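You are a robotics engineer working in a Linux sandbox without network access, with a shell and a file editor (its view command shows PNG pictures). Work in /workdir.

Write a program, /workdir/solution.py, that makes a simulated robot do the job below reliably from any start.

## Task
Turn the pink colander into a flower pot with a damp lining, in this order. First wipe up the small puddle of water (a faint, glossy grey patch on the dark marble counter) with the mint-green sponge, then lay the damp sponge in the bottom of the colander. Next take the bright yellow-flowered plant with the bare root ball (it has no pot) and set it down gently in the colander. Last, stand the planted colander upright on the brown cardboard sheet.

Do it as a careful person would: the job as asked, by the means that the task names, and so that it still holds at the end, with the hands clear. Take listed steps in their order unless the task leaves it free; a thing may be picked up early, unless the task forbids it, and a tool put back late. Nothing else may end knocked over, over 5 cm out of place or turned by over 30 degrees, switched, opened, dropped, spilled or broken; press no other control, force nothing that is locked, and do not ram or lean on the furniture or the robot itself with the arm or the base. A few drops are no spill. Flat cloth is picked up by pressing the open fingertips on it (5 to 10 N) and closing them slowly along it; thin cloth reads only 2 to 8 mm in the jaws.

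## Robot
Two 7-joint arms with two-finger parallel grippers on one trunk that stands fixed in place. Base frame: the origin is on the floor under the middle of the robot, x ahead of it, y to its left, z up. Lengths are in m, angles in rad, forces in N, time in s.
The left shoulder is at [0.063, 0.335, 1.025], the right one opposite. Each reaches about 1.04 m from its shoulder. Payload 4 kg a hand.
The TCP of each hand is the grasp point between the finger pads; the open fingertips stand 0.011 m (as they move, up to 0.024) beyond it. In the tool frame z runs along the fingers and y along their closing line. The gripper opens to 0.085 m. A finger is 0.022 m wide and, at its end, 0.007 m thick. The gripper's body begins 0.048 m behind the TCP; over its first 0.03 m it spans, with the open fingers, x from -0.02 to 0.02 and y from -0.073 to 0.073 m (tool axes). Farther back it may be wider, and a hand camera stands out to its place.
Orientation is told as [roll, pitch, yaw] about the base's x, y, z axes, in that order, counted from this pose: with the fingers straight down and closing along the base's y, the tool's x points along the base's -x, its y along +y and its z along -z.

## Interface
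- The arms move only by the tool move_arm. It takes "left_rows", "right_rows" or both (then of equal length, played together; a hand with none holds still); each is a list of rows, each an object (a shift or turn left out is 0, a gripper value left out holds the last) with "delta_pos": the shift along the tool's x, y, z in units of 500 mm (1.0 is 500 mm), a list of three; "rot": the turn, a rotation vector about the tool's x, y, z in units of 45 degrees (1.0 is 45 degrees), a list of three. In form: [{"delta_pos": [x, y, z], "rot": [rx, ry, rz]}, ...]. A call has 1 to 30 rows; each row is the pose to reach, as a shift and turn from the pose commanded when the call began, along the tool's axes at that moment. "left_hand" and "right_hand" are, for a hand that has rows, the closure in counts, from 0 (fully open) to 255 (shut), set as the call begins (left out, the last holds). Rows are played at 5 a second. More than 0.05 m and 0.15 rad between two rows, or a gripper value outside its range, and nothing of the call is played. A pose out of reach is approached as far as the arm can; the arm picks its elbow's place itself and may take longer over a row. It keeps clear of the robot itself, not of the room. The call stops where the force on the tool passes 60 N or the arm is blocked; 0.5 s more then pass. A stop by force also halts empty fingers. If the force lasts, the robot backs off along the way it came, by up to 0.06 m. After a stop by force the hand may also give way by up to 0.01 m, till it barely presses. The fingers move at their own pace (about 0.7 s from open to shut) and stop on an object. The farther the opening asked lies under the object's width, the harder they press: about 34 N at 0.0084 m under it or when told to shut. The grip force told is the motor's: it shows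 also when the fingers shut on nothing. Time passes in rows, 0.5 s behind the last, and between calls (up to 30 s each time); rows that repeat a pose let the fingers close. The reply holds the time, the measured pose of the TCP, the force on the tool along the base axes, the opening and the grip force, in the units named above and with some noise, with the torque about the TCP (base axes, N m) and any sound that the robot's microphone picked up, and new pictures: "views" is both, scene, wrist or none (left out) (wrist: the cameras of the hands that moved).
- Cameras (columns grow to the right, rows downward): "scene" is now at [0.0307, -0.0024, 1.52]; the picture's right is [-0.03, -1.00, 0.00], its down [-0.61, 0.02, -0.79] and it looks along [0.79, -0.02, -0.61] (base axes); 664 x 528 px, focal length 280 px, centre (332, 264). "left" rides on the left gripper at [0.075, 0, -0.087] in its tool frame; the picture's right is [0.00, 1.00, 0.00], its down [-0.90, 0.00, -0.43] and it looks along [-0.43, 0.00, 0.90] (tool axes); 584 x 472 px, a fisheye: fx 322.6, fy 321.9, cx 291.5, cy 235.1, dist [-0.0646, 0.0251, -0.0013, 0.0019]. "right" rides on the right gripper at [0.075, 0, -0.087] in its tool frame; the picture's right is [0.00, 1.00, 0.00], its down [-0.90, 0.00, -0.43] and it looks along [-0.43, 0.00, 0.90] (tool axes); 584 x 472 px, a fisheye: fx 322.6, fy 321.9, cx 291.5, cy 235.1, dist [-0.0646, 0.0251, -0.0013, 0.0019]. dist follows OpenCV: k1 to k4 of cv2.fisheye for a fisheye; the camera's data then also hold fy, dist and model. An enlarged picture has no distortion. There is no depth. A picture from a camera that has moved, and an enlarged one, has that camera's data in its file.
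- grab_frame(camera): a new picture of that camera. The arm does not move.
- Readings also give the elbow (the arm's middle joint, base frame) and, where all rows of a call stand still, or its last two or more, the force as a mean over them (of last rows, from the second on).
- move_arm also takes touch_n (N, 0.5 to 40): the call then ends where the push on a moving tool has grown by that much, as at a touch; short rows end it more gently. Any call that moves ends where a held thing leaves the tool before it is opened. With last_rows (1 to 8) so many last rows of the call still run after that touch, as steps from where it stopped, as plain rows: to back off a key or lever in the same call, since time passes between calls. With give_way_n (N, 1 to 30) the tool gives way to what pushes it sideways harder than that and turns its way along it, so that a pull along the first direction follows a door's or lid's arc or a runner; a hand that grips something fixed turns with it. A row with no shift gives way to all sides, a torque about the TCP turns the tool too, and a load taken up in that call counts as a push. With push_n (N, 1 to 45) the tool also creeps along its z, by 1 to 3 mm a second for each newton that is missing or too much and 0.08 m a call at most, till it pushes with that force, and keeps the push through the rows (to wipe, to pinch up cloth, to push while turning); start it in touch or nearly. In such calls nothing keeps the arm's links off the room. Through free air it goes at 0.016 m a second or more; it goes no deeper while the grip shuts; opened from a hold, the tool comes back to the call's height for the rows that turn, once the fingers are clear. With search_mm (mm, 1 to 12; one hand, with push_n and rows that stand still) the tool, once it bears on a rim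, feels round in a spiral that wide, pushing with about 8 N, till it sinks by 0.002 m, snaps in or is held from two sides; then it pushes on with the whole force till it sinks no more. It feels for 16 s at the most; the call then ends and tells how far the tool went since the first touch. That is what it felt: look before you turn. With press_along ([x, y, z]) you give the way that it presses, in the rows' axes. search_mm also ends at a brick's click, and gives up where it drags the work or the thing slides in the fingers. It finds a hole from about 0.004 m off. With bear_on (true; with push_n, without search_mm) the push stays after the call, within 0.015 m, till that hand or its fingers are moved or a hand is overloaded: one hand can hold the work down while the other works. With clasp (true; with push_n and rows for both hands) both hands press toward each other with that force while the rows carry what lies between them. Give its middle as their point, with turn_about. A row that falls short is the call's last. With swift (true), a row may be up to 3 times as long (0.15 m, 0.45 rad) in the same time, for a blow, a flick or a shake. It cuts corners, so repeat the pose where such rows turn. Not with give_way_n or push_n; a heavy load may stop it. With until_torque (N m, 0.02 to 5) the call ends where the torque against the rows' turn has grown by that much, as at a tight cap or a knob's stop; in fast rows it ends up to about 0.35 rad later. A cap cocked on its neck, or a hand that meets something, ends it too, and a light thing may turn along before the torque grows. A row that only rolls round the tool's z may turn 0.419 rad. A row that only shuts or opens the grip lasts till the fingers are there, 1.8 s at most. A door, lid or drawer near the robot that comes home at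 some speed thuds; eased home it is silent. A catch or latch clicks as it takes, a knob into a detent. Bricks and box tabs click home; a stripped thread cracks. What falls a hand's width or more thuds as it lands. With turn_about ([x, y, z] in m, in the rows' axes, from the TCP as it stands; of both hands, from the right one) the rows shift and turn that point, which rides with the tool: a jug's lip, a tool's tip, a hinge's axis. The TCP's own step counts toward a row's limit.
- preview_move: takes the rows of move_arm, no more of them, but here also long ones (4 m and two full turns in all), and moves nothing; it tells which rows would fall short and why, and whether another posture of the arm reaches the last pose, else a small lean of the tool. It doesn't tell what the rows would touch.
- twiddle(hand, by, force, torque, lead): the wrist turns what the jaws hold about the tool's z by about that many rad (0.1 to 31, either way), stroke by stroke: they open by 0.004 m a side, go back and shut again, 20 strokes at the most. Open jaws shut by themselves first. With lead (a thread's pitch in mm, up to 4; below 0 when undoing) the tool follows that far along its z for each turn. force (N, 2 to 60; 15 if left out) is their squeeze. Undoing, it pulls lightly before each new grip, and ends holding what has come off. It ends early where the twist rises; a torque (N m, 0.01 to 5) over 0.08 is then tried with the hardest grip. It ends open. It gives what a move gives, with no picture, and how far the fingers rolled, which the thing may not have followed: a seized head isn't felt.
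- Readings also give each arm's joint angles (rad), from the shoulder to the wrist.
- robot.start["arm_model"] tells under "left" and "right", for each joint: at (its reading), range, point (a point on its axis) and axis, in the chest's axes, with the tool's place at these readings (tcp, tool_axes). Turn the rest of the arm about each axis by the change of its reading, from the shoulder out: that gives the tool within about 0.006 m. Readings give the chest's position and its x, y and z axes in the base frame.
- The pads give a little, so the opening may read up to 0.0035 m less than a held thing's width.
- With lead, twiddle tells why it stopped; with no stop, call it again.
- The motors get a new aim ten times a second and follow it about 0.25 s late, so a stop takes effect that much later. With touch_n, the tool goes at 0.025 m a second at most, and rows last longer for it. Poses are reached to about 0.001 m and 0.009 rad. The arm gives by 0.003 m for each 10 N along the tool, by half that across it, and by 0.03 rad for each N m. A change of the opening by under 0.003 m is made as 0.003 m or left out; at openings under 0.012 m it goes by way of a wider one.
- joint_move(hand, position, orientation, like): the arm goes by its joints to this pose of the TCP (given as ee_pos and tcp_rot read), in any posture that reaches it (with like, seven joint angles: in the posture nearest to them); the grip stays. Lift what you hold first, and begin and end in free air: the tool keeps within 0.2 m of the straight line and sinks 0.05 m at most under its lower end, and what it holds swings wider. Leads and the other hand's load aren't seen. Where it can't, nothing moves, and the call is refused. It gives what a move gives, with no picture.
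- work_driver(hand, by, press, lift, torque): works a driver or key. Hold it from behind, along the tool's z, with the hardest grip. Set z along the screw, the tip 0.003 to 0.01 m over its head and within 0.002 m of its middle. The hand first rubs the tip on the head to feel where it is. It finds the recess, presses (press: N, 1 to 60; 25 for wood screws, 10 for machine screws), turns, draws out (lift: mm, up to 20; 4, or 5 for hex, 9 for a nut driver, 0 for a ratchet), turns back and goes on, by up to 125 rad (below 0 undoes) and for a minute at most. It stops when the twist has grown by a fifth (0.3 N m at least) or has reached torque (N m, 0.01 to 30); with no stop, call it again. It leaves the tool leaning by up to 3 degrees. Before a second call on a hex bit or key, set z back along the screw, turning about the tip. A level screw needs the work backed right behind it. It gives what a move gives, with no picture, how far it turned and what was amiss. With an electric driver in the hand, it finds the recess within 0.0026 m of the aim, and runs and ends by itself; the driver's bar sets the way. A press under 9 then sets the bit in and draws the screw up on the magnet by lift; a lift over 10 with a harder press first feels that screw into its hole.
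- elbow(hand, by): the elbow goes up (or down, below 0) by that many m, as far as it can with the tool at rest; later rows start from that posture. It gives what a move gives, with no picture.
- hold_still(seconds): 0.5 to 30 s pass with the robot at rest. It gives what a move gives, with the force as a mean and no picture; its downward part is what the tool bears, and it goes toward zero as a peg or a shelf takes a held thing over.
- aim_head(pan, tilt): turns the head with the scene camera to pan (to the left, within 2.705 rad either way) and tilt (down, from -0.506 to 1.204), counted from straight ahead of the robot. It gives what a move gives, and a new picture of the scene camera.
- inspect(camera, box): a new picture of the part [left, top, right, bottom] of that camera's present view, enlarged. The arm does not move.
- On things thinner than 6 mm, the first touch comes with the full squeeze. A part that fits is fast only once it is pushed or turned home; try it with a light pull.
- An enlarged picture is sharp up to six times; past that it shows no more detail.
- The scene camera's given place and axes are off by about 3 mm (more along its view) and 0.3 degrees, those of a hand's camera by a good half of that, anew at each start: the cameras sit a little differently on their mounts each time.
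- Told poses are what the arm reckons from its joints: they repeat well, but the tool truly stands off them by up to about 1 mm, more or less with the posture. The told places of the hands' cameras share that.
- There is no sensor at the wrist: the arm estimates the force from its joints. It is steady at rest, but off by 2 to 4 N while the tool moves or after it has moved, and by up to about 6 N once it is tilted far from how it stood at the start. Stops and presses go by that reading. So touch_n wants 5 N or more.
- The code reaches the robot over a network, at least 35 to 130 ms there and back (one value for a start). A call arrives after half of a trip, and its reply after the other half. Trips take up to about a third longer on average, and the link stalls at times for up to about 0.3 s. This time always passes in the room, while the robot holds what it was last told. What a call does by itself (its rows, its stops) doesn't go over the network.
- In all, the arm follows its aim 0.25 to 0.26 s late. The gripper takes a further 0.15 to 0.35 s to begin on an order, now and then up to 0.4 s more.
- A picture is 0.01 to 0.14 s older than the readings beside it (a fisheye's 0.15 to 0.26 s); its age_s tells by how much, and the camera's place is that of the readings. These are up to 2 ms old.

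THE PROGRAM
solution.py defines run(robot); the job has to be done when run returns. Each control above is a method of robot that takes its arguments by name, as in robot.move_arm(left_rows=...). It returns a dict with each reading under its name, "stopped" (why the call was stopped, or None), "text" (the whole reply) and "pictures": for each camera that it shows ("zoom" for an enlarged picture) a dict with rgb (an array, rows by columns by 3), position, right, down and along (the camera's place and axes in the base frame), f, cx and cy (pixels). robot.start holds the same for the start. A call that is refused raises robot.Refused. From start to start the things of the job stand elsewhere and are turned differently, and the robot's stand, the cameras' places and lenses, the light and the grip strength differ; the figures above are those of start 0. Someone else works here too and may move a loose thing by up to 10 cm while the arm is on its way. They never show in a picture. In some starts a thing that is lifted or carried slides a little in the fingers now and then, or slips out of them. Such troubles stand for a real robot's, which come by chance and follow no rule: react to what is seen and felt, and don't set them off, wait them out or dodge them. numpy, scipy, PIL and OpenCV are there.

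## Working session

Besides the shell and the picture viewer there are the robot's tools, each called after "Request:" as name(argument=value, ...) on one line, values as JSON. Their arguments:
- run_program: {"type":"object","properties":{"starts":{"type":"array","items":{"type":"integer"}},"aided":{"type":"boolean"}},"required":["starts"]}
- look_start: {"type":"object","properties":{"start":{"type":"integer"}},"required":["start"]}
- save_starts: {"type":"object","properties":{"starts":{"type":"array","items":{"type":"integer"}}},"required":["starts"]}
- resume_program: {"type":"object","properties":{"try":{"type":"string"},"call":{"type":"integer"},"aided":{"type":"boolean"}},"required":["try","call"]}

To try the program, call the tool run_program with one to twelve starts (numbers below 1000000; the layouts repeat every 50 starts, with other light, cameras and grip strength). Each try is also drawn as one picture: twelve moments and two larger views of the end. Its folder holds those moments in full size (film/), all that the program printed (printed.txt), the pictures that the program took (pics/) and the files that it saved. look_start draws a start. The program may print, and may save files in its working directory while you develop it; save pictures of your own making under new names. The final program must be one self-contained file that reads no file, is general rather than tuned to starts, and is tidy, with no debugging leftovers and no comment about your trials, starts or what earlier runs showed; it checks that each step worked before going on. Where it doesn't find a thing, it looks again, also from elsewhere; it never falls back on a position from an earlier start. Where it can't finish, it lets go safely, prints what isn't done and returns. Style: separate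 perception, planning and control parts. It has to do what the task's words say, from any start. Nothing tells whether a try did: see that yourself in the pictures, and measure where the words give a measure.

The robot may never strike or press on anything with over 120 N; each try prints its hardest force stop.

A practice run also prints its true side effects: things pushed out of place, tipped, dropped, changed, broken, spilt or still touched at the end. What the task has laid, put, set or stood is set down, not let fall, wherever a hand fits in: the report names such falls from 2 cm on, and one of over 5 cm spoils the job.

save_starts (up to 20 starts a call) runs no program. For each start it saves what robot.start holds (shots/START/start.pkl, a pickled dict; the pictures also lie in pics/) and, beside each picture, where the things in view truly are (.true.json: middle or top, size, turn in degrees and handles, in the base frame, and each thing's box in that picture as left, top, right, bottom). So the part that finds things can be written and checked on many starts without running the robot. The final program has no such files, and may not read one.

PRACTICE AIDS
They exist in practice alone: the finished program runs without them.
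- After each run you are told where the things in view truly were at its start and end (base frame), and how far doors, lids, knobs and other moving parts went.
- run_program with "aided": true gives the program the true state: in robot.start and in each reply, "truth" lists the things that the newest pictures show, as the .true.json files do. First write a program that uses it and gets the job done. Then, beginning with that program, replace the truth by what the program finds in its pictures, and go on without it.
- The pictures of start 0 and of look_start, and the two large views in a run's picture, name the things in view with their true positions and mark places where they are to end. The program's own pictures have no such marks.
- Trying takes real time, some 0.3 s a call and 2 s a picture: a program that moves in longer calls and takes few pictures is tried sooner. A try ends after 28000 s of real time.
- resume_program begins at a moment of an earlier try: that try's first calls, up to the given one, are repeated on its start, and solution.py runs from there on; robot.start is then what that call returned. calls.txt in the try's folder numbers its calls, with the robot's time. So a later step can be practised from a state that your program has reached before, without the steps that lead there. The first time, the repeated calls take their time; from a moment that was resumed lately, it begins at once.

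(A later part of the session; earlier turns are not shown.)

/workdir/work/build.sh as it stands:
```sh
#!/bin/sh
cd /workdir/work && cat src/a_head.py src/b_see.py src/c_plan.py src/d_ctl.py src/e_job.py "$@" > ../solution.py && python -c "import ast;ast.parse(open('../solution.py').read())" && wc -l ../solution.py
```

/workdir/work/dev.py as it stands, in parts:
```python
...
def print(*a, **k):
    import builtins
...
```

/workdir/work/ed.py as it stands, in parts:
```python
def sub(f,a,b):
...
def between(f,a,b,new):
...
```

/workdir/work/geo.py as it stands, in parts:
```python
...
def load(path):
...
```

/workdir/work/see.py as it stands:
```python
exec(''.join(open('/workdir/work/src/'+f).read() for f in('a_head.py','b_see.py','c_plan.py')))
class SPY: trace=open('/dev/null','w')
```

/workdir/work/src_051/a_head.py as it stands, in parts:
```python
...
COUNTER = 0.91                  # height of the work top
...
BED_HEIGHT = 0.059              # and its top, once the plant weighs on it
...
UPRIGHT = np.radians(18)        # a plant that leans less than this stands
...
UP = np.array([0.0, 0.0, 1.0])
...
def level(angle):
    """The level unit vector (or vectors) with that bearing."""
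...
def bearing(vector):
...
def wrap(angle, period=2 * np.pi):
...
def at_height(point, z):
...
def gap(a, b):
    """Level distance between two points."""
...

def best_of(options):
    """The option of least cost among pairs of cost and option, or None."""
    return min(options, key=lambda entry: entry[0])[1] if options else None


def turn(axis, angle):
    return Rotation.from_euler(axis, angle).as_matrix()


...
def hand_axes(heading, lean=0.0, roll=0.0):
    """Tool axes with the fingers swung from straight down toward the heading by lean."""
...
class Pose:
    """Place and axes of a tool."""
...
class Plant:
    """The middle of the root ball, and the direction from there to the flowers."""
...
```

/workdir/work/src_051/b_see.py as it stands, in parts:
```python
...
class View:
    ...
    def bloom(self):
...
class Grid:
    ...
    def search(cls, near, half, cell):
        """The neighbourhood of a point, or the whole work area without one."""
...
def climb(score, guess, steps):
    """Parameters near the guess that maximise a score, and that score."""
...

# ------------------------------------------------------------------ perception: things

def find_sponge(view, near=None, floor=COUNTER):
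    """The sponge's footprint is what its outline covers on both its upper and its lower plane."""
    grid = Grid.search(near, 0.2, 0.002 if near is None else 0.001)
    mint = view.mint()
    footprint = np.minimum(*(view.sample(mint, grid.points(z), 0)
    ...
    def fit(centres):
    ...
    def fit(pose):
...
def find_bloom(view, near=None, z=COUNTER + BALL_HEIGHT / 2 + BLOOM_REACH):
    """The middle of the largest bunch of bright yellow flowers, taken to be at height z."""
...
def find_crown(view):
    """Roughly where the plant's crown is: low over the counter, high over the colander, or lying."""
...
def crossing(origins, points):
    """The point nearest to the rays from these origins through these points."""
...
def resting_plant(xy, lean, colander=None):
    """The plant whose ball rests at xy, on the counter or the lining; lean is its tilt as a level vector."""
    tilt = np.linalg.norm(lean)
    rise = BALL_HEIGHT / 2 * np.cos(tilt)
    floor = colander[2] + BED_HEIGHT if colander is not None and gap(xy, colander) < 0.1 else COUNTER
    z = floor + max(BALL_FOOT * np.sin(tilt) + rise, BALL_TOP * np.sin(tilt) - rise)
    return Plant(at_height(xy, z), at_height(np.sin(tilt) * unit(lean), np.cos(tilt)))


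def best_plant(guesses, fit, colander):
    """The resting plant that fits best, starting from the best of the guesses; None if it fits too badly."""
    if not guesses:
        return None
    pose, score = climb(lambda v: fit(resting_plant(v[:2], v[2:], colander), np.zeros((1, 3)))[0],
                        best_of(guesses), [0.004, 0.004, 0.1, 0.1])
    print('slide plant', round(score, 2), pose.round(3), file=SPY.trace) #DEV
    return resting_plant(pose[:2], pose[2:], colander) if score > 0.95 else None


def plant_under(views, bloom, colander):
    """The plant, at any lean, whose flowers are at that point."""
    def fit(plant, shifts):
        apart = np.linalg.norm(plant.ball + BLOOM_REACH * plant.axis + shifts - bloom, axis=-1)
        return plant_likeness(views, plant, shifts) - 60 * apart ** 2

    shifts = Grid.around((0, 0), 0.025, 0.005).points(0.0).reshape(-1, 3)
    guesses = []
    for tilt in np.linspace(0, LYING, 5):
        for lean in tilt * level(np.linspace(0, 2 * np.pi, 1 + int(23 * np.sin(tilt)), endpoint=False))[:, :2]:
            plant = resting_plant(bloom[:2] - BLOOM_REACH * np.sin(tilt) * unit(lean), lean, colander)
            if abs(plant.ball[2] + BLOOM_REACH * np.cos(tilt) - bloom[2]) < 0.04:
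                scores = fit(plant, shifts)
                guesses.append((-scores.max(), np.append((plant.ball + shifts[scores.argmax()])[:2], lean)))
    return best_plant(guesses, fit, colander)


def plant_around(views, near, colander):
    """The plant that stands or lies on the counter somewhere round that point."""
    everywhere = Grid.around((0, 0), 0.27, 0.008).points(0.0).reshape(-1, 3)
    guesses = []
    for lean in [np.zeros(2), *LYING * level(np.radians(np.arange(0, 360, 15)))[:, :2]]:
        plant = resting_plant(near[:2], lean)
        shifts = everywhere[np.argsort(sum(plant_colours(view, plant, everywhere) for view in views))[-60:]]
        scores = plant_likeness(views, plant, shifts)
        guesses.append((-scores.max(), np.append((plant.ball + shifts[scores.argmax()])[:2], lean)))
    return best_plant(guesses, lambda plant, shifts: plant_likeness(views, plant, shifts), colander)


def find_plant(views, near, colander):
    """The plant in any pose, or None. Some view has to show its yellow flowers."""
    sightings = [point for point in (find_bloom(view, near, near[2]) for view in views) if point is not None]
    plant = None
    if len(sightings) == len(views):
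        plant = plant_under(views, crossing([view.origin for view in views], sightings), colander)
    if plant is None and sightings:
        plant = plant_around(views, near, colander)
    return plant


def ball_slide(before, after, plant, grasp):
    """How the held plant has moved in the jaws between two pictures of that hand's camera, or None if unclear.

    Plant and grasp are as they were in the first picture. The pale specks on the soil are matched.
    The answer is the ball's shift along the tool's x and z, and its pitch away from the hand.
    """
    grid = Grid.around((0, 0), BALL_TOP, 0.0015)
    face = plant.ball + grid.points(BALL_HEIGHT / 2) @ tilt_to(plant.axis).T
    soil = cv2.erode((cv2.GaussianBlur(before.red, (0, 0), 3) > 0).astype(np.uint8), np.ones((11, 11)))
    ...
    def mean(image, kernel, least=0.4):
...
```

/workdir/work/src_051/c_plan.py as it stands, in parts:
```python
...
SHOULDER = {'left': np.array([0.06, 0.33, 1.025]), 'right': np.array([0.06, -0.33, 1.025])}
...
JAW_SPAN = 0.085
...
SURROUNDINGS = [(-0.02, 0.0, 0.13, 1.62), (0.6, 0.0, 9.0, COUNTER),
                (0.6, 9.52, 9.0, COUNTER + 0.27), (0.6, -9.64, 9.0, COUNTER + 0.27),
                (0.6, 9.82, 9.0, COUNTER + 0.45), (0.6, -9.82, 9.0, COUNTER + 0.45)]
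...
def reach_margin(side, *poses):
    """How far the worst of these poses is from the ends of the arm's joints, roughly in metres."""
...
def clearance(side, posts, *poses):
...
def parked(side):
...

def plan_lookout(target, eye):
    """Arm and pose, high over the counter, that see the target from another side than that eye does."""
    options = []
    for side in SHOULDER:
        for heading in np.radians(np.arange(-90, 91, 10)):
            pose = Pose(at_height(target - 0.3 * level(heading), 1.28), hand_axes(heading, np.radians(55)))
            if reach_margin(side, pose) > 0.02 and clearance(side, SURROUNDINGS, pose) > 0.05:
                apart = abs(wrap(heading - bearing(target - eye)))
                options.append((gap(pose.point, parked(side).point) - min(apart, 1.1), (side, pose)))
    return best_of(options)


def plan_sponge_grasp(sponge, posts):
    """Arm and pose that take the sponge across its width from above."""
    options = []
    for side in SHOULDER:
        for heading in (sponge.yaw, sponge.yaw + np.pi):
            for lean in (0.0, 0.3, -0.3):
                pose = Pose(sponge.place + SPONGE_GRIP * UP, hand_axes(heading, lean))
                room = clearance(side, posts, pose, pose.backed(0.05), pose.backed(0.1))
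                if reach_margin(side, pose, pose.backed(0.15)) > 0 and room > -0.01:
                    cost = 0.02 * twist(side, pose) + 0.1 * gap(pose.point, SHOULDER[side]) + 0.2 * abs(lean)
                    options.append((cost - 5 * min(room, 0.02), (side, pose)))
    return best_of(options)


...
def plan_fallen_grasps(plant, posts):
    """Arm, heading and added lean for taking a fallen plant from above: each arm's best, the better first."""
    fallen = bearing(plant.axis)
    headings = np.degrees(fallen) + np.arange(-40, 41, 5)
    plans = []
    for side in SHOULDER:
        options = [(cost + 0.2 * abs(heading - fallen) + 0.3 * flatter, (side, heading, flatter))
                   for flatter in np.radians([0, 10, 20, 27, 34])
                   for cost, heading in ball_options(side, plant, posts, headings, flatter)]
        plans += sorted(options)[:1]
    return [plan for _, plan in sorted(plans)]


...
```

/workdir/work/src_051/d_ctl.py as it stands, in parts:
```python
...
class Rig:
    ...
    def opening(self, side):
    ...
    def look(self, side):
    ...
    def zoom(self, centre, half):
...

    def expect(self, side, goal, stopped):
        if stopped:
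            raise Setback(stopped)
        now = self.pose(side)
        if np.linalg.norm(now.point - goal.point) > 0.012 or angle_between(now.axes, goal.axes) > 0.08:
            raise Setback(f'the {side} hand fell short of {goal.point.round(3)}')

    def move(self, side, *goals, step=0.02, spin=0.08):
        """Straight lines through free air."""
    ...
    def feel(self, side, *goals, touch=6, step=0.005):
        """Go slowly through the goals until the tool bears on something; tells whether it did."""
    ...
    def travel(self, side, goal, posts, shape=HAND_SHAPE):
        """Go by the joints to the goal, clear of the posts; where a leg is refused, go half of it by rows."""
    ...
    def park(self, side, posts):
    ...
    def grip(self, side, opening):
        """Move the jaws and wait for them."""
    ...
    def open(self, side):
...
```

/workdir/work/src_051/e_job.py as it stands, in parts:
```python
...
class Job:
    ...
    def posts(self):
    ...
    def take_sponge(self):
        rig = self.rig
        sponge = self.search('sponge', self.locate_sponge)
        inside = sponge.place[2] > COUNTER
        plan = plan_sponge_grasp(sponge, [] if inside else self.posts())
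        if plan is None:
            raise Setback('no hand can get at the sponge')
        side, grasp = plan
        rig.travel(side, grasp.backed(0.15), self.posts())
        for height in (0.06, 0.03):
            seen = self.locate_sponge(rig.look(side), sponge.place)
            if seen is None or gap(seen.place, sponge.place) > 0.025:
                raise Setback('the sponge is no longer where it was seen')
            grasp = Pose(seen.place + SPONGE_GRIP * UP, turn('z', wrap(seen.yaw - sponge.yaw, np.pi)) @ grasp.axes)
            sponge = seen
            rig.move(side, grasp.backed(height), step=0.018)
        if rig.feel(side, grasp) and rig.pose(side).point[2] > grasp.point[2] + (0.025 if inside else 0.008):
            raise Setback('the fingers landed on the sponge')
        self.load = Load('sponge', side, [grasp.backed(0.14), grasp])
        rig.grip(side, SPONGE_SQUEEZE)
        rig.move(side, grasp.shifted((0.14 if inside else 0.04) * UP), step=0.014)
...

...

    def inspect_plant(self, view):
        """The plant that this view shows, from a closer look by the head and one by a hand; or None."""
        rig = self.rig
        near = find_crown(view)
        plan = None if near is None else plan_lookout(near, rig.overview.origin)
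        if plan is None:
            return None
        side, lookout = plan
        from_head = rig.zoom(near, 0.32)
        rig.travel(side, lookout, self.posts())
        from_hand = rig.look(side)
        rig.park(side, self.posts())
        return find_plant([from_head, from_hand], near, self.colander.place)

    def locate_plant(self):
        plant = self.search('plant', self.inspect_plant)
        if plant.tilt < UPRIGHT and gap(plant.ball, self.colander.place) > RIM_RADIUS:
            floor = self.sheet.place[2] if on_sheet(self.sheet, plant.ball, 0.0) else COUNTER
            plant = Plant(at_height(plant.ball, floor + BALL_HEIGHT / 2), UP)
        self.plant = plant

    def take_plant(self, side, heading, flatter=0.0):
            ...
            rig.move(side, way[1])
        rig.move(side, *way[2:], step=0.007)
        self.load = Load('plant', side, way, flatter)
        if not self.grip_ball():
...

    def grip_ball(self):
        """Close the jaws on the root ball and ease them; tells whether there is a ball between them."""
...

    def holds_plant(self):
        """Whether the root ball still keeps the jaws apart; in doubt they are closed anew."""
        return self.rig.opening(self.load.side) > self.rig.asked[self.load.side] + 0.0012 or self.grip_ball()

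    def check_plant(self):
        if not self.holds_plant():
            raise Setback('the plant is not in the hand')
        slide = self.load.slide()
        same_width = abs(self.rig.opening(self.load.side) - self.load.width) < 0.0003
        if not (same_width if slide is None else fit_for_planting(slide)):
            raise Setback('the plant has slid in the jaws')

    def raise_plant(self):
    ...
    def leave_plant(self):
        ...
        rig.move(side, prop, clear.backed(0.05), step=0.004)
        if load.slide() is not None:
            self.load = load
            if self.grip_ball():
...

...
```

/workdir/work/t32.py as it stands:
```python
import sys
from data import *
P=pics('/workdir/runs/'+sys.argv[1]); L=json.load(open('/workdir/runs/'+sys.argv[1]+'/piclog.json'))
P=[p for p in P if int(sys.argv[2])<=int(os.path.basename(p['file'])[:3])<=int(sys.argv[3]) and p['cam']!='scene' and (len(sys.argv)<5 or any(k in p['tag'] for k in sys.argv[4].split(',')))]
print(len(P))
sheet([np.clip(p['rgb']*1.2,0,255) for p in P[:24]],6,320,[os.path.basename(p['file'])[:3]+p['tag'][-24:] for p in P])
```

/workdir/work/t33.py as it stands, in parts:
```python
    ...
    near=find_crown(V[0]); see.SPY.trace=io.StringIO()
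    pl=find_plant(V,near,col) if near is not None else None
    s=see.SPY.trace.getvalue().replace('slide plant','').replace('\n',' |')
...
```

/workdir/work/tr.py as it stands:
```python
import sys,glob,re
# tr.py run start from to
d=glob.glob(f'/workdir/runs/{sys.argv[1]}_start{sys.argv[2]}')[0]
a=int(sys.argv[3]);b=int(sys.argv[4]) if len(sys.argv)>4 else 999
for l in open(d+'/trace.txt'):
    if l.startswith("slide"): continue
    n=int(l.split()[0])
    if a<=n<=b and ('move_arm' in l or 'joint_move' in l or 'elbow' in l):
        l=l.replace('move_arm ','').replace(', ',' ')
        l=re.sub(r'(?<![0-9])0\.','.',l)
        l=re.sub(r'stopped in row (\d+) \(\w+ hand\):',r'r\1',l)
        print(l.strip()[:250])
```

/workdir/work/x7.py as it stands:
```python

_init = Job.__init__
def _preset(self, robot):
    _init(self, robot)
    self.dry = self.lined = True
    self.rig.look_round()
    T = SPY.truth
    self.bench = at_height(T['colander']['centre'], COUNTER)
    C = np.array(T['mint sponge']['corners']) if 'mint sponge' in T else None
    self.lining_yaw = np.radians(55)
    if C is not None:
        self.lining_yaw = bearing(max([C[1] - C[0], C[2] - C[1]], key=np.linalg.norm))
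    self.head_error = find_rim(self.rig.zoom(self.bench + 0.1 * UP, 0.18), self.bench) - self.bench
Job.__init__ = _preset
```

```bash
cd /workdir/work; cat > /tmp/e.py <<'E'
from ed import *
sub('b_see.py','''# ------------------------------------------------------------------ perception: things

''','''# ------------------------------------------------------------------ perception: things

FAIR_FIT, GOOD_FIT = 0.95, 1.1      # likenesses at which a plant's pose is believed, and needs no second look


''')
sub('b_see.py','''    floor = colander[2] + BED_HEIGHT if colander is not None and gap(xy, colander) < 0.1 else COUNTER
''','''    floor = COUNTER
    if colander is not None and gap(xy, colander) < 0.1:
        floor = colander[2] + BED_HEIGHT + 1.5 * max(gap(xy, colander) - 0.045, 0)      # the wall rises
''')
between('b_see.py','def best_plant(','def plant_under(','''def best_plant(guesses, fit, colander):
    """The best fit of a resting plant, starting from the best of the guesses, and that plant."""
    if not guesses:
        return 0.0, None
    pose, score = climb(lambda v: fit(resting_plant(v[:2], v[2:], colander), np.zeros((1, 3)))[0],
                        best_of(guesses), [0.004, 0.004, 0.1, 0.1])
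    print('slide plant', round(score, 2), pose.round(3), file=SPY.trace) #DEV
    return score, resting_plant(pose[:2], pose[2:], colander)


''')
sub('b_see.py','"""The plant, at any lean, whose flowers are at that point."""','"""Likeness and pose of the plant, at any lean, whose flowers are at that point."""')
sub('b_see.py','"""The plant that stands or lies on the counter somewhere round that point."""','"""Likeness and pose of the plant that stands or lies on the counter somewhere round that point."""')
between('b_see.py','def find_plant(','def ball_slide(','''def find_plant(views, near, colander):
    """Likeness and pose of the plant, however it rests. Some view has to show its yellow flowers."""
    sightings = [point for point in (find_bloom(view, near, near[2]) for view in views) if point is not None]
    likeness, plant = 0.0, None
    if len(sightings) == len(views):
        likeness, plant = plant_under(views, crossing([view.origin for view in views], sightings), colander)
    if likeness < FAIR_FIT and sightings:
        likeness, plant = plant_around(views, near, colander)
    return likeness, plant


def faces_flowers(view):
    """Whether a hand's camera shows the flowers, which are out of its sight while the hand holds the ball."""
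    return view.bloom().mean() > 0.005


''')
between('c_plan.py','def plan_lookout(','def plan_sponge_grasp(','''def plan_lookouts(target, eye):
    """Each arm's pose, high over the counter, that sees the target from another side than that eye; the better first."""
    plans = []
    for side in SHOULDER:
        options = []
        for heading in np.radians(np.arange(-90, 91, 10)):
            pose = Pose(at_height(target - 0.3 * level(heading), 1.28), hand_axes(heading, np.radians(55)))
            if reach_margin(side, pose) > 0.02 and clearance(side, SURROUNDINGS, pose) > 0.05:
                apart = abs(wrap(heading - bearing(target - eye)))
                options.append((gap(pose.point, parked(side).point) - min(apart, 1.1), (side, pose)))
        plans += cheapest_first(options)[:1]
    return [plan for _, plan in cheapest_first(plans)]


''')
sub('c_plan.py','''        plans += sorted(options)[:1]
    return [plan for _, plan in sorted(plans)]''','''        plans += cheapest_first(options)[:1]
    return [plan for _, plan in cheapest_first(plans)]''')
between('a_head.py','def best_of(','def turn(','''def cheapest_first(options):
    """Pairs of cost and option, in the order of their cost."""
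    return sorted(options, key=lambda entry: entry[0])


def best_of(options):
    """The option of least cost, or None."""
    return cheapest_first(options)[0][1] if options else None


''')
between('e_job.py','    def inspect_plant(','    def locate_plant(','''    def inspect_plant(self, view):
        """The plant that this view shows, from closer looks by the head and by one or both hands; or None."""
        rig = self.rig
        near = find_crown(view)
        if near is None:
            return None
        from_head = rig.zoom(near, 0.32)
        best, plant = FAIR_FIT, None
        for side, lookout in plan_lookouts(near, rig.overview.origin):
            rig.travel(side, lookout, self.posts())
            from_hand = rig.look(side)
            rig.park(side, self.posts())
            likeness, seen = find_plant([from_head, from_hand], near, self.colander.place)
            if likeness > best:
                best, plant = likeness, seen
            if best > GOOD_FIT:
                break
        return plant

''')
sub('e_job.py','''        rig.move(side, *way[2:], step=0.007)
''','''        rig.feel(side, *way[2:], touch=12)
        rig.expect(side, way[-1])
''')
sub('d_ctl.py','def expect(self, side, goal, stopped):','def expect(self, side, goal, stopped=None):')
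between('e_job.py','    def holds_plant(','    def check_plant(','''    def holds_plant(self):
        """Whether the root ball still keeps the jaws apart. In doubt they are closed anew, but not on the crown."""
        rig, side = self.rig, self.load.side
        if rig.opening(side) > rig.asked[side] + 0.0012:
            return True
        if not faces_flowers(rig.look(side)):
            return self.grip_ball()
        self.load = None
        rig.grip(side, JAW_SPAN)
        return False

''')
sub('e_job.py','        if load.slide() is not None:\n','        if not faces_flowers(rig.look(side)):\n')
sub('e_job.py','''            if seen is None or gap(seen.place, sponge.place) > 0.025:''','''            if seen is None or gap(seen.place, sponge.place) > (0.05 if inside else 0.025):''')
E
PYTHONPATH=. python /tmp/e.py; sed -i 's/pl=find_plant(V,near,col) if near is not None else None/sc,pl=find_plant(V,near,col) if near is not None else (0,None); pl=pl if sc>FAIR_FIT else None/' t20.py t33.py; python t33.py | cut -c1-60,130-; cat > /tmp/t.py <<'E'
import sys; sys.path.insert(0,'/workdir/work')
from see import *
for t in ([.45,-.09,1.13],[.5,-.25,1.13],[.5,.1,1.13],[.85,0,1.13],[.9,.2,1.13],[.6,.35,1.06]):
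    print(t,[(s,p.point.round(2),round(np.degrees(bearing(p.axes[:,2])))) for s,p in plan_lookouts(np.array(t),np.array([.03,0,1.52]))])
E
python /tmp/t.py
```

```text
046_start28 [0.546, -0.022, 1.085] 11 est 8 [-0. 11.  0.] bl1.65 [ 0.54  -0.02   0.074  0.125] |
050_start11 [0.456, 0.167, 1.062] 54 est 59 [10.  2. -3.] bl4 [0.433 0.111 0.505 0.89 ] |
050_start14 [0.912, 0.098, 1.058] 42 est 57 [7. 8. 2.] bloom4 [ 0.863  0.14   0.858 -0.518] |
050_start14 [0.546, -0.138, 1.054] 42 est 42 [-3.  2. 21.] b 1.39 [ 0.505 -0.101  0.542 -0.488] |
050_start26 [0.457, -0.022, 1.044] 59 est 58 [12. -7. 12.] b67 [ 0.443 -0.089  0.408  0.93 ] |
051_start5/ [0.502, -0.131, 1.043] 43 est 58 [12.  9. 13.] b 0.97 [ 0.575 -0.146 -0.95   0.373] |
051_start5/ [0.478, -0.13, 1.048] 39 est None None bloom-cen0.508 -0.2   -0.543  0.841] | 0.5 [ 0.54  -0.162 -1.106 -0.731] |
051_start5/ [0.463, -0.137, 1.052] 42 est None None bloom-ce0.452 -0.084 -0.02  -0.06 ] | 0.86 [ 0.454 -0.085  0.068 -0.107] |
051_start5/ [0.868, 0.035, 1.055] 42 est 44 [ 2. 23. 21.] bl9 [0.861 0.006 0.134 0.754] |
051_start5/ [0.545, -0.116, 1.051] 42 est 46 [-8. 11. 20.] b2 [ 0.522 -0.159  0.22   0.774] |
[0.45, -0.09, 1.13] [('left', array([0.4 , 0.21, 1.28]), -80)]
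[0.5, -0.25, 1.13] [('left', array([0.5 , 0.05, 1.28]), -90)]
[0.5, 0.1, 1.13] [('right', array([ 0.45, -0.2 ,  1.28]), 80)]
[0.85, 0, 1.13] [('left', array([0.7 , 0.26, 1.28]), -60), ('right', array([ 0.7 , -0.26,  1.28]), 60)]
[0.9, 0.2, 1.13] [('left', array([0.67, 0.39, 1.28]), -40), ('right', array([ 0.71, -0.03,  1.28]), 50)]
[0.6, 0.35, 1.06] [('right', array([0.6 , 0.05, 1.28]), 90)]
```

```bash
cd /workdir/work; cat > /tmp/e.py <<'E'
from ed import *
sub('c_plan.py','''        for heading in np.radians(np.arange(-90, 91, 10)):
            pose = Pose(at_height(target - 0.3 * level(heading), 1.28), hand_axes(heading, np.radians(55)))
            if reach_margin(side, pose) > 0.02 and clearance(side, SURROUNDINGS, pose) > 0.05:
                apart = abs(wrap(heading - bearing(target - eye)))
                options.append((gap(pose.point, parked(side).point) - min(apart, 1.1), (side, pose)))
''','''        for distance, z, lean, cost in ((0.3, 1.28, np.radians(55), 0.0), (0.18, 1.3, np.radians(25), 1.0)):
            for heading in np.radians(np.arange(-90, 91, 10)):
                pose = Pose(at_height(target - distance * level(heading), z), hand_axes(heading, lean))
                if reach_margin(side, pose) > 0.02 and clearance(side, SURROUNDINGS, pose) > 0.05:
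                    apart = abs(wrap(heading - bearing(target - eye)))
                    options.append((cost + gap(pose.point, parked(side).point) - min(apart, 1.1), (side, pose)))
''')
between('b_see.py','def best_plant(','def plant_under(','''def best_plant(guesses, fit, colander):
    """The best fit of a resting plant, starting from the best of the guesses, and that plant."""
    if not guesses:
        return 0.0, None

    def placed(pose):
        plant = resting_plant(pose[:2], pose[2:4], colander)
        return Plant(plant.ball + pose[4] * UP, plant.axis)

    guess = np.append(best_of(guesses), 0.0)
    off_lining = gap(guess, colander) < 0.1 and placed(guess).tilt > UPRIGHT        # and so perhaps lower
    pose, score = climb(lambda v: fit(placed(v), np.zeros((1, 3)))[0] - 100 * v[4] ** 2,
                        guess, [0.004, 0.004, 0.1, 0.1, -0.012 * off_lining])
    print('slide plant', round(score, 2), pose.round(3), file=SPY.trace) #DEV
    return score, placed(pose)


''')
E
PYTHONPATH=. python /tmp/e.py; python t33.py | sed 's/bloom-centre (.*)) //' ; python /tmp/t.py
```

```text
046_start28 [0.546, -0.022, 1.085] 11 est 8 [-0. 11.  0.]  1.65 [ 0.54  -0.021  0.075  0.125  0.   ] |
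050_start11 [0.456, 0.167, 1.062] 54 est 58 [13. -4.  6.]  1.36 [0.44  0.103 0.441 0.914 0.011] |
050_start14 [0.912, 0.098, 1.058] 42 est 42 [ 5. 15.  7.]  1.56 [ 0.869  0.133  0.683 -0.285 -0.012] |
050_start14 [0.546, -0.138, 1.054] 42 est 40 [-1. 11. 15.]  1.61 [ 0.505 -0.097  0.562 -0.423 -0.007] |
050_start26 [0.457, -0.022, 1.044] 59 est 57 [13. -7. 12.]  1.67 [ 0.443 -0.089  0.412  0.914 -0.001] |
051_start5/ [0.502, -0.131, 1.043] 43 est 56 [12.  9.  4.]  1.03 [ 0.572 -0.149 -0.886  0.4   -0.012] |
051_start5/ [0.478, -0.13, 1.048] 39 est None None  0.85 [ 0.508 -0.204 -0.506  0.844 -0.007] | 0.52 [ 0.541 -0.157 -1.298 -0.702 -0.013] |
051_start5/ [0.463, -0.137, 1.052] 42 est None None  0.84 [ 0.451 -0.084 -0.027 -0.061  0.   ] | 0.86 [ 0.452 -0.084 -0.006 -0.064  0.   ] |
051_start5/ [0.868, 0.035, 1.055] 42 est 43 [ 9. 15. 12.]  1.17 [ 0.863 -0.001  0.19   0.717 -0.01 ] |
051_start5/ [0.545, -0.116, 1.051] 42 est 42 [ 5.  7. 16.]  1.34 [ 0.526 -0.156  0.332  0.661 -0.007] |
[0.45, -0.09, 1.13] [('left', array([0.4 , 0.21, 1.28]), -80), ('right', array([ 0.36, -0.25,  1.3 ]), 60)]
[0.5, -0.25, 1.13] [('left', array([0.5 , 0.05, 1.28]), -90), ('right', array([ 0.36, -0.37,  1.3 ]), 40)]
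[0.5, 0.1, 1.13] [('right', array([ 0.45, -0.2 ,  1.28]), 80), ('left', array([0.41, 0.26, 1.3 ]), -60)]
[0.85, 0, 1.13] [('left', array([0.7 , 0.26, 1.28]), -60), ('right', array([ 0.7 , -0.26,  1.28]), 60)]
[0.9, 0.2, 1.13] [('left', array([0.67, 0.39, 1.28]), -40), ('right', array([ 0.71, -0.03,  1.28]), 50)]
[0.6, 0.35, 1.06] [('right', array([0.6 , 0.05, 1.28]), 90), ('left', array([0.44, 0.44, 1.3 ]), -30)]
```

```bash
cd /workdir/work; sed -i 's/Pool(4)/Pool(2)/' t20.py; timeout 560 python t20.py > /tmp/t20.txt; python - <<'E'
import re,numpy as np
E=[]
for l in open('/tmp/t20.txt'):
    m=re.search(r' t(\d+) est (\d+) err \[(.*?)\]',l)
    if not m: print(l.strip()[:170]); continue
    e=np.array(m[3].split(),float); E.append((int(m[1]),int(m[2]),*e))
    if abs(int(m[1])-int(m[2]))>12 or np.linalg.norm(e)>28: print(l.strip()[:170])
E=np.array(E);print(len(E),abs(E[:,2:]).mean(0),abs(E[:,0]-E[:,1]).mean())
E
./build.sh dev.py x7.py
```

```text
051_start5/pics/ [0.502, -0.131, 1.043] t43 est 56 err [12.  9.  4.]  1.03 [ 0.572 -0.149 -0.886  0.4   -0.012] | 0.7s
051_start5/pics/ [0.478, -0.13, 1.048] t39 NONE [ 0.49867443 -0.09840339  1.06      ]  0.85 [ 0.508 -0.204 -0.506  0.844 -0.007] | 0.52 [ 0.541 -0.157 -1.298 -0.702 -0.01
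051_start5/pics/ [0.463, -0.137, 1.052] t42 NONE [ 0.48188344 -0.10749534  1.06      ]  0.84 [ 0.451 -0.084 -0.027 -0.061  0.   ] | 0.86 [ 0.452 -0.084 -0.006 -0.064  0. 
183 [9.24590164 8.6284153  2.80327869] 2.420765027322404
1679 ../solution.py
```

Request:
resume_program(try="051_start5", call=173, aided=true)

```text
start 5: the program ran to its end; ended at 1059 s after 359 calls; force stops 0; side effects: none; picture: runs/052_start5/film.png
truly, at the start (base frame, m): mint sponge middle [0.55, -0.42, 0.922]; colander middle [0.557, -0.184, 0.976], turned -3.0 degrees; yellow kalanchoe middle [0.595, 0.334, 1.023], turned 147.0 degrees; spray card top [0.87, -0.038, 0.913], turned 90.0 degrees
truly, at the end (base frame, m): mint sponge middle [0.539, -0.208, 0.971]; colander middle [0.526, -0.172, 0.976], turned -6.0 degrees; yellow kalanchoe middle [0.566, 0.227, 1.023], turned 65.0 degrees; spray card top [0.87, -0.038, 0.913], turned 90.0 degrees; rain boot middle [0.28, -1.0, 1.096], turned -70.0 degrees; lid middle [0.51, -0.85, 1.087], turned 90.0 degrees; spray paint can middle [0.51, -0.85, 0.998], turned 90.0 degrees; cream kalanchoe middle [0.551, 0.648, 1.032], turned 90.0 degrees
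truly, parts that move: plant mister trigger turns from 0 (shut) to 20 (open) degrees: -0 at the start, -0 to -0 on the way, -0 at the end
no hand can get at the fallen plant. at 15 locate_plant.search.inspect_plant
no hand can get at the fallen plant. at 28 locate_plant.search.inspect_plant
the sponge is no longer where it was seen. at 80 line.take_sponge
the sponge is no longer where it was seen. at 99 line.take_sponge
Not done: set the plant in the colander; stand the colander on the cardboard.
steps raise_plant line retreat line retreat line retreat line retreat line retreat line retreat line retreat line retreat line retreat line retreat line retreat line retreat line retreat line retreat line retreat
END min[0.539, -0.208, 0.971] tNone col[0.526, -0.172, 0.976] t0 yel[0.566, 0.227, 1.023] t0
```

```bash
cd /workdir/work; grep "slide plant" ../runs/052_start5/trace.txt | head -8;  python tr.py 052 5 0 85 | cut -c1-220; python t32.py 052_start5 0 330
```

```text
slide plant 0.85 [ 0.452 -0.084 -0.016 -0.067  0.   ]
slide plant 0.88 [ 0.453 -0.084 -0.01  -0.059  0.   ]
slide plant 1.24 [ 0.488 -0.167 -0.561  0.412 -0.01 ]
slide plant 0.84 [ 0.451 -0.083 -0.019 -0.067  0.   ]
slide plant 0.87 [ 0.454 -0.084  0.059 -0.095  0.   ]
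slide plant 1.09 [ 0.493 -0.181 -0.465  0.546 -0.03 ]
slide plant 0.86 [ 0.451 -0.084 -0.031 -0.056  0.   ]
slide plant 0.89 [ 0.453 -0.084  0.065 -0.092  0.   ]
8 386.8 locate_plant.search.inspect_plant joint_move l [.3853 .4353 1.2913] F [.2 -1.2 .0] w .0852 g .1 q [-.7 -.1 .0 1.3 -.5 1.6 .8] | co[.527 -.165 .976] 2.0 t0 ye[.463 -.137 1.052] 165.0 t42
9 389.9 locate_plant.search.inspect_plant joint_move l [.4295 .1882 1.2798] F [-.8 -.7 -.5] w .0852 g .2 q [-.4 .1 -.1 1.5 -1.0 1.7 1.6] | co[.527 -.165 .976] 2.0 t0 ye[.463 -.137 1.052] 165.0 t42
11 393.1 locate_plant.search.inspect_plant joint_move l [.3897 .4339 1.2893] F [-.4 -1.6 -.4] w .0852 g .2 q [-.8 -.1 -.0 1.3 -.5 1.6 .8] | co[.527 -.165 .976] 2.0 t0 ye[.463 -.137 1.052] 165.0 t42
12 396.1 locate_plant.search.inspect_plant joint_move l [.2181 .6867 1.2803] F [-1.0 .9 -1.2] w .0852 g .0 q [-1.1 -.1 .1 1.2 .0 1.6 .0] | co[.527 -.165 .976] 2.0 t0 ye[.463 -.137 1.052] 165.0 t42
13 402.6 locate_plant.search.inspect_plant joint_move r [.3921 -.2623 1.3001] F [1.3 -.1 -.3] w .0852 g .2 q [-.5 -.0 -.3 1.2 -.4 1.8 1.1] | co[.527 -.165 .976] 2.0 t0 ye[.463 -.137 1.052] 165.0 t42
15 406.6 locate_plant.search.inspect_plant joint_move r [.2177 -.6864 1.2796] F [1.8 .7 -.2] w .0852 g .0 q [-1.1 -.1 .0 1.2 -.0 1.6 .0] | co[.527 -.165 .976] 2.0 t0 ye[.463 -.137 1.052] 165.0 t42
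21 414.3 locate_plant.search.inspect_plant joint_move l [.3863 .4349 1.2907] F [.7 -1.2 -.1] w .0852 g .0 q [-.8 -.1 -.0 1.3 -.5 1.6 .8] | co[.527 -.165 .976] 2.0 t0 ye[.463 -.137 1.052] 165.0 t42
22 417.4 locate_plant.search.inspect_plant joint_move l [.4301 .1882 1.28] F [-.7 .3 -.9] w .0852 g .0 q [-.3 .1 -.0 1.5 -1.0 1.7 1.6] | co[.527 -.165 .976] 2.0 t0 ye[.463 -.137 1.052] 165.0 t42
24 422.5 locate_plant.search.inspect_plant joint_move l [.2511 .6169 1.3205] F [-.1 -.6 -1.2] w .0852 g .1 q [-1.0 -.2 .1 1.3 -.1 1.6 .1] | co[.527 -.165 .976] 2.0 t0 ye[.463 -.137 1.052] 165.0 t42
25 423.7 locate_plant.search.inspect_plant joint_move l [.2185 .6868 1.2802] F [-.8 .0 -2.0] w .0852 g .2 q [-1.2 -.0 -.0 1.2 -.0 1.6 .0] | co[.527 -.165 .976] 2.0 t0 ye[.463 -.137 1.052] 165.0 t42
26 430.1 locate_plant.search.inspect_plant joint_move r [.3915 -.2627 1.2994] F [1.1 -.6 .0] w .0852 g .1 q [-.3 -.0 -.1 1.2 -.4 1.8 1.1] | co[.527 -.165 .976] 2.0 t0 ye[.463 -.137 1.052] 165.0 t42
28 434.0 locate_plant.search.inspect_plant joint_move r [.2182 -.6867 1.2798] F [2.3 1.3 .4] w .0852 g .1 q [-1.0 -.1 .1 1.2 .0 1.6 -.0] | co[.527 -.165 .976] 2.0 t0 ye[.463 -.137 1.052] 165.0 t42
34 442.0 locate_plant.search.inspect_plant joint_move l [.3882 .4351 1.2905] F [.4 .9 -.4] w .0852 g .1 q [-.8 -.1 -.0 1.3 -.5 1.6 .8] | co[.527 -.165 .976] 2.0 t0 ye[.463 -.137 1.052] 165.0 t42
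35 445.1 locate_plant.search.inspect_plant joint_move l [.4296 .1876 1.2803] F [.4 -.4 -.6] w .0852 g .1 q [-.3 .1 -.0 1.5 -1.0 1.7 1.6] | co[.527 -.165 .976] 2.0 t0 ye[.463 -.137 1.052] 165.0 t42
37 448.3 locate_plant.search.inspect_plant joint_move l [.3874 .4346 1.2908] F [-.4 -.5 -1.0] w .0852 g .1 q [-.7 -.1 .1 1.4 -.5 1.6 .8] | co[.527 -.165 .976] 2.0 t0 ye[.463 -.137 1.052] 165.0 t42
38 451.3 locate_plant.search.inspect_plant joint_move l [.2179 .6865 1.2799] F [.4 -.8 -1.7] w .0852 g .0 q [-1.1 -.1 .0 1.2 -.0 1.6 .0] | co[.527 -.165 .976] 2.0 t0 ye[.463 -.137 1.052] 165.0 t42
39 457.5 locate_plant.search.inspect_plant joint_move r [.3919 -.2631 1.3001] F [.7 -.7 -1.4] w .0852 g .0 q [-.4 -.0 -.3 1.2 -.4 1.8 1.1] | co[.527 -.165 .976] 2.0 t0 ye[.463 -.137 1.052] 165.0 t42
41 461.4 locate_plant.search.inspect_plant joint_move r [.2187 -.6868 1.2797] F [.9 1.2 .8] w .0852 g .1 q [-1.1 -.1 .1 1.2 .0 1.6 .0] | co[.527 -.165 .976] 2.0 t0 ye[.463 -.137 1.052] 165.0 t42
42 472.3 raise_plant.take_plant joint_move r [.431 -.4934 1.2739] F [-.7 -.5 -.1] w .0852 g .1 q [-.6 .1 -.0 1.0 -.2 1.8 1.1] | co[.527 -.165 .976] 2.0 t0 ye[.463 -.137 1.052] 165.0 t42
43 476.4 raise_plant.take_plant joint_move r [.5189 -.2117 1.1477] F [-.6 .5 -.8] w .0852 g .1 q [-.0 .6 -.0 .9 -.4 2.0 2.3] | co[.527 -.165 .976] 2.0 t0 ye[.463 -.137 1.052] 165.0 t42
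45 478.8 raise_plant.take_plant r [.5077 -.2008 1.0458] F [1.9 1.9 1.0] w .0852 g .0 q [-.0 .4 .0 1.4 -.5 1.5 2.2] | co[.527 -.165 .976] 2.0 t0 ye[.463 -.137 1.052] 165.0 t42
47 479.8 raise_plant.take_plant r [.5084 -.2008 1.0498] F [.0 1.0 -.7] w .0852 g .1 q [-.0 .4 .0 1.4 -.5 1.5 2.2] | co[.527 -.165 .976] 2.0 t0 ye[.463 -.137 1.052] 165.0 t42
48 485.0 raise_plant.take_plant r [.4968 -.1632 1.0001] F [.4 -.2 -.7] w .0852 g .0 q [.1 .4 .0 1.6 -.5 1.3 2.2] | co[.527 -.172 .976] -6.0 t0 ye[.466 -.135 1.051] 154.0 t42
49 486.7 raise_plant.take_plant.grip_ball r [.4966 -.1636 1.001] F [1.5 -.1 1.3] w .0831 g 34.2 q [.1 .4 .0 1.6 -.5 1.3 2.2] | co[.527 -.172 .976] -6.0 t0 ye[.465 -.135 1.051] 154.0 t42
50 488.1 raise_plant.take_plant.grip_ball r [.4967 -.1635 1.0009] F [2.2 .0 .6] w .0831 g 21.0 q [.1 .5 .0 1.5 -.5 1.3 2.2] | co[.527 -.172 .976] -6.0 t0 ye[.465 -.135 1.051] 154.0 t42
52 489.3 raise_plant.take_plant r [.4967 -.1636 1.0118] F [1.0 2.1 -3.9] w .0831 g 21.0 q [.1 .4 .0 1.5 -.5 1.3 2.2] | co[.526 -.172 .976] -6.0 t0 ye[.465 -.135 1.062] 155.0 t42
53 491.9 raise_plant.take_plant r [.496 -.1635 1.1314] F [-.3 .7 -4.1] w .0831 g 20.7 q [.1 .4 .0 1.2 -.5 1.6 2.0] | co[.526 -.172 .976] -6.0 t0 ye[.464 -.135 1.182] 155.0 t42
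54 493.4 raise_plant joint_move r [.524 -.1148 1.1797] F [.6 1.4 -3.4] w .0831 g 21.2 q [.1 .3 .0 1.3 -.5 1.4 1.8] | co[.526 -.172 .976] -6.0 t0 ye[.487 -.083 1.224] 137.0 t46
55 501.0 raise_plant joint_move r [.5775 .2187 1.1294] F [1.7 2.4 -4.6] w .0831 g 20.4 q [1.0 .6 -.0 1.7 -.6 -.9 .4] | co[.526 -.172 .976] -6.0 t0 ye[.551 .215 1.189] 67.0 t18
56 503.0 raise_plant.put_plant_down r [.5772 .2187 1.043] F [1.9 2.9 -4.3] w .0831 g 20.9 q [1.0 .8 -.0 1.8 -.6 -1.1 .3] | co[.526 -.172 .976] -6.0 t0 ye[.55 .215 1.103] 66.0 t18
58 505.7 raise_plant.put_plant_down.put_down r [.577 .2184 .9938] F [.8 1.1 -4.3] w .0831 g 20.9 q [1.0 .7 -.0 1.7 -.8 -.7 .5] | co[.526 -.172 .976] -6.0 t0 ye[.567 .224 1.059] 65.0 t3
59 508.7 raise_plant.put_plant_down.put_down r [.5778 .2186 .9591] F [.9 1.8 -2.8] w .0831 g 20.4 q [1.0 .8 -.0 1.7 -.7 -.7 .4] | co[.526 -.172 .976] -6.0 t0 ye[.568 .225 1.024] 65.0 t2 STOP r12 the force on the tool cha
60 510.0 raise_plant.put_plant_down.put_down r [.5776 .219 .9594] F [.4 2.4 -2.1] w .0852 g .1 q [1.0 .8 -.0 1.7 -.7 -.7 .4] | co[.526 -.172 .976] -6.0 t0 ye[.566 .227 1.023] 65.0 t0
61 516.4 raise_plant.put_plant_down.put_down r [.4799 .1619 1.0243] F [1.9 2.2 -2.2] w .0852 g .0 q [1.1 .5 -.0 2.0 -.9 -.8 .5] | co[.526 -.172 .976] -6.0 t0 ye[.566 .227 1.023] 65.0 t0
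62 518.7 survey.clear_hands joint_move r [.471 .004 1.1925] F [.1 3.4 -4.2] w .0852 g .1 q [.9 -.0 .0 2.2 -.8 -.5 .4] |
63 522.5 survey.clear_hands joint_move r [.6075 -.3423 1.2356] F [.9 2.8 -.9] w .0852 g .0 q [.0 -.0 .2 1.7 -.4 .5 .2] |
64 526.3 survey.clear_hands joint_move r [.218 -.6861 1.2804] F [1.2 1.0 .8] w .0852 g .1 q [-1.1 -.1 .0 1.2 -.0 1.6 .0] |
70 533.3 locate_plant.search.inspect_plant joint_move l [.3163 .5335 1.2866] F [-.4 -.7 -.9] w .0852 g .0 q [-1.0 -.2 .1 1.4 -.5 1.7 .8] | co[.526 -.172 .976] -6.0 t0 ye[.566 .227 1.023] 65.0 t0
71 536.5 locate_plant.search.inspect_plant joint_move l [.4067 .4526 1.2796] F [-.6 -1.0 -.1] w .0852 g .1 q [-.9 .0 .2 1.5 -1.0 1.8 1.7] | co[.526 -.172 .976] -6.0 t0 ye[.566 .227 1.023] 65.0 t0
73 539.7 locate_plant.search.inspect_plant joint_move l [.3126 .5349 1.2875] F [-.2 -1.1 -.7] w .0852 g .1 q [-1.0 -.2 .1 1.4 -.5 1.7 .8] | co[.526 -.172 .976] -6.0 t0 ye[.566 .227 1.023] 65.0 t0
74 542.8 locate_plant.search.inspect_plant joint_move l [.2183 .6867 1.2802] F [-.7 -.1 -1.8] w .0852 g .1 q [-1.1 -.1 .1 1.2 -.0 1.6 .0] | co[.526 -.172 .976] -6.0 t0 ye[.566 .227 1.023] 65.0 t0
76 547.2 line.take_sponge joint_move r [.4393 -.5161 1.2779] F [-.9 .5 1.2] w .0852 g .0 q [-.5 .1 -.0 1.1 .0 1.6 .3] | mi[.539 -.208 .971]  t co[.526 -.172 .976] -6.0 t0
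77 549.7 line.take_sponge joint_move r [.5528 -.2095 1.1243] F [-1.5 .2 -.9] w .0852 g .1 q [.2 .5 -.0 1.0 .0 1.7 .6] | mi[.539 -.208 .971]  t co[.526 -.172 .976] -6.0 t0
79 552.0 line.take_sponge r [.5341 -.2145 1.0359] F [-.4 .9 -.1] w .0852 g .1 q [.2 .4 .0 1.3 -.0 1.4 .4] | mi[.539 -.208 .971]  t co[.526 -.172 .976] -6.0 t0
81 554.9 retreat r [.5341 -.214 1.1354] F [-.3 .3 .1] w .0852 g .1 q [.2 .4 .0 1.0 -.0 1.7 .4] | co[.526 -.172 .976] -6.0 t0 ye[.566 .227 1.023] 65.0 t0
82 557.6 survey.clear_hands joint_move r [.4294 -.5123 1.2791] F [2.0 2.0 .4] w .0852 g .0 q [-.4 .0 .1 1.1 -.0 1.6 .2] |
83 560.4 survey.clear_hands joint_move r [.2181 -.6863 1.2804] F [1.9 .6 .0] w .0852 g .0 q [-1.1 -.1 .1 1.2 .0 1.6 .0] |
31
```

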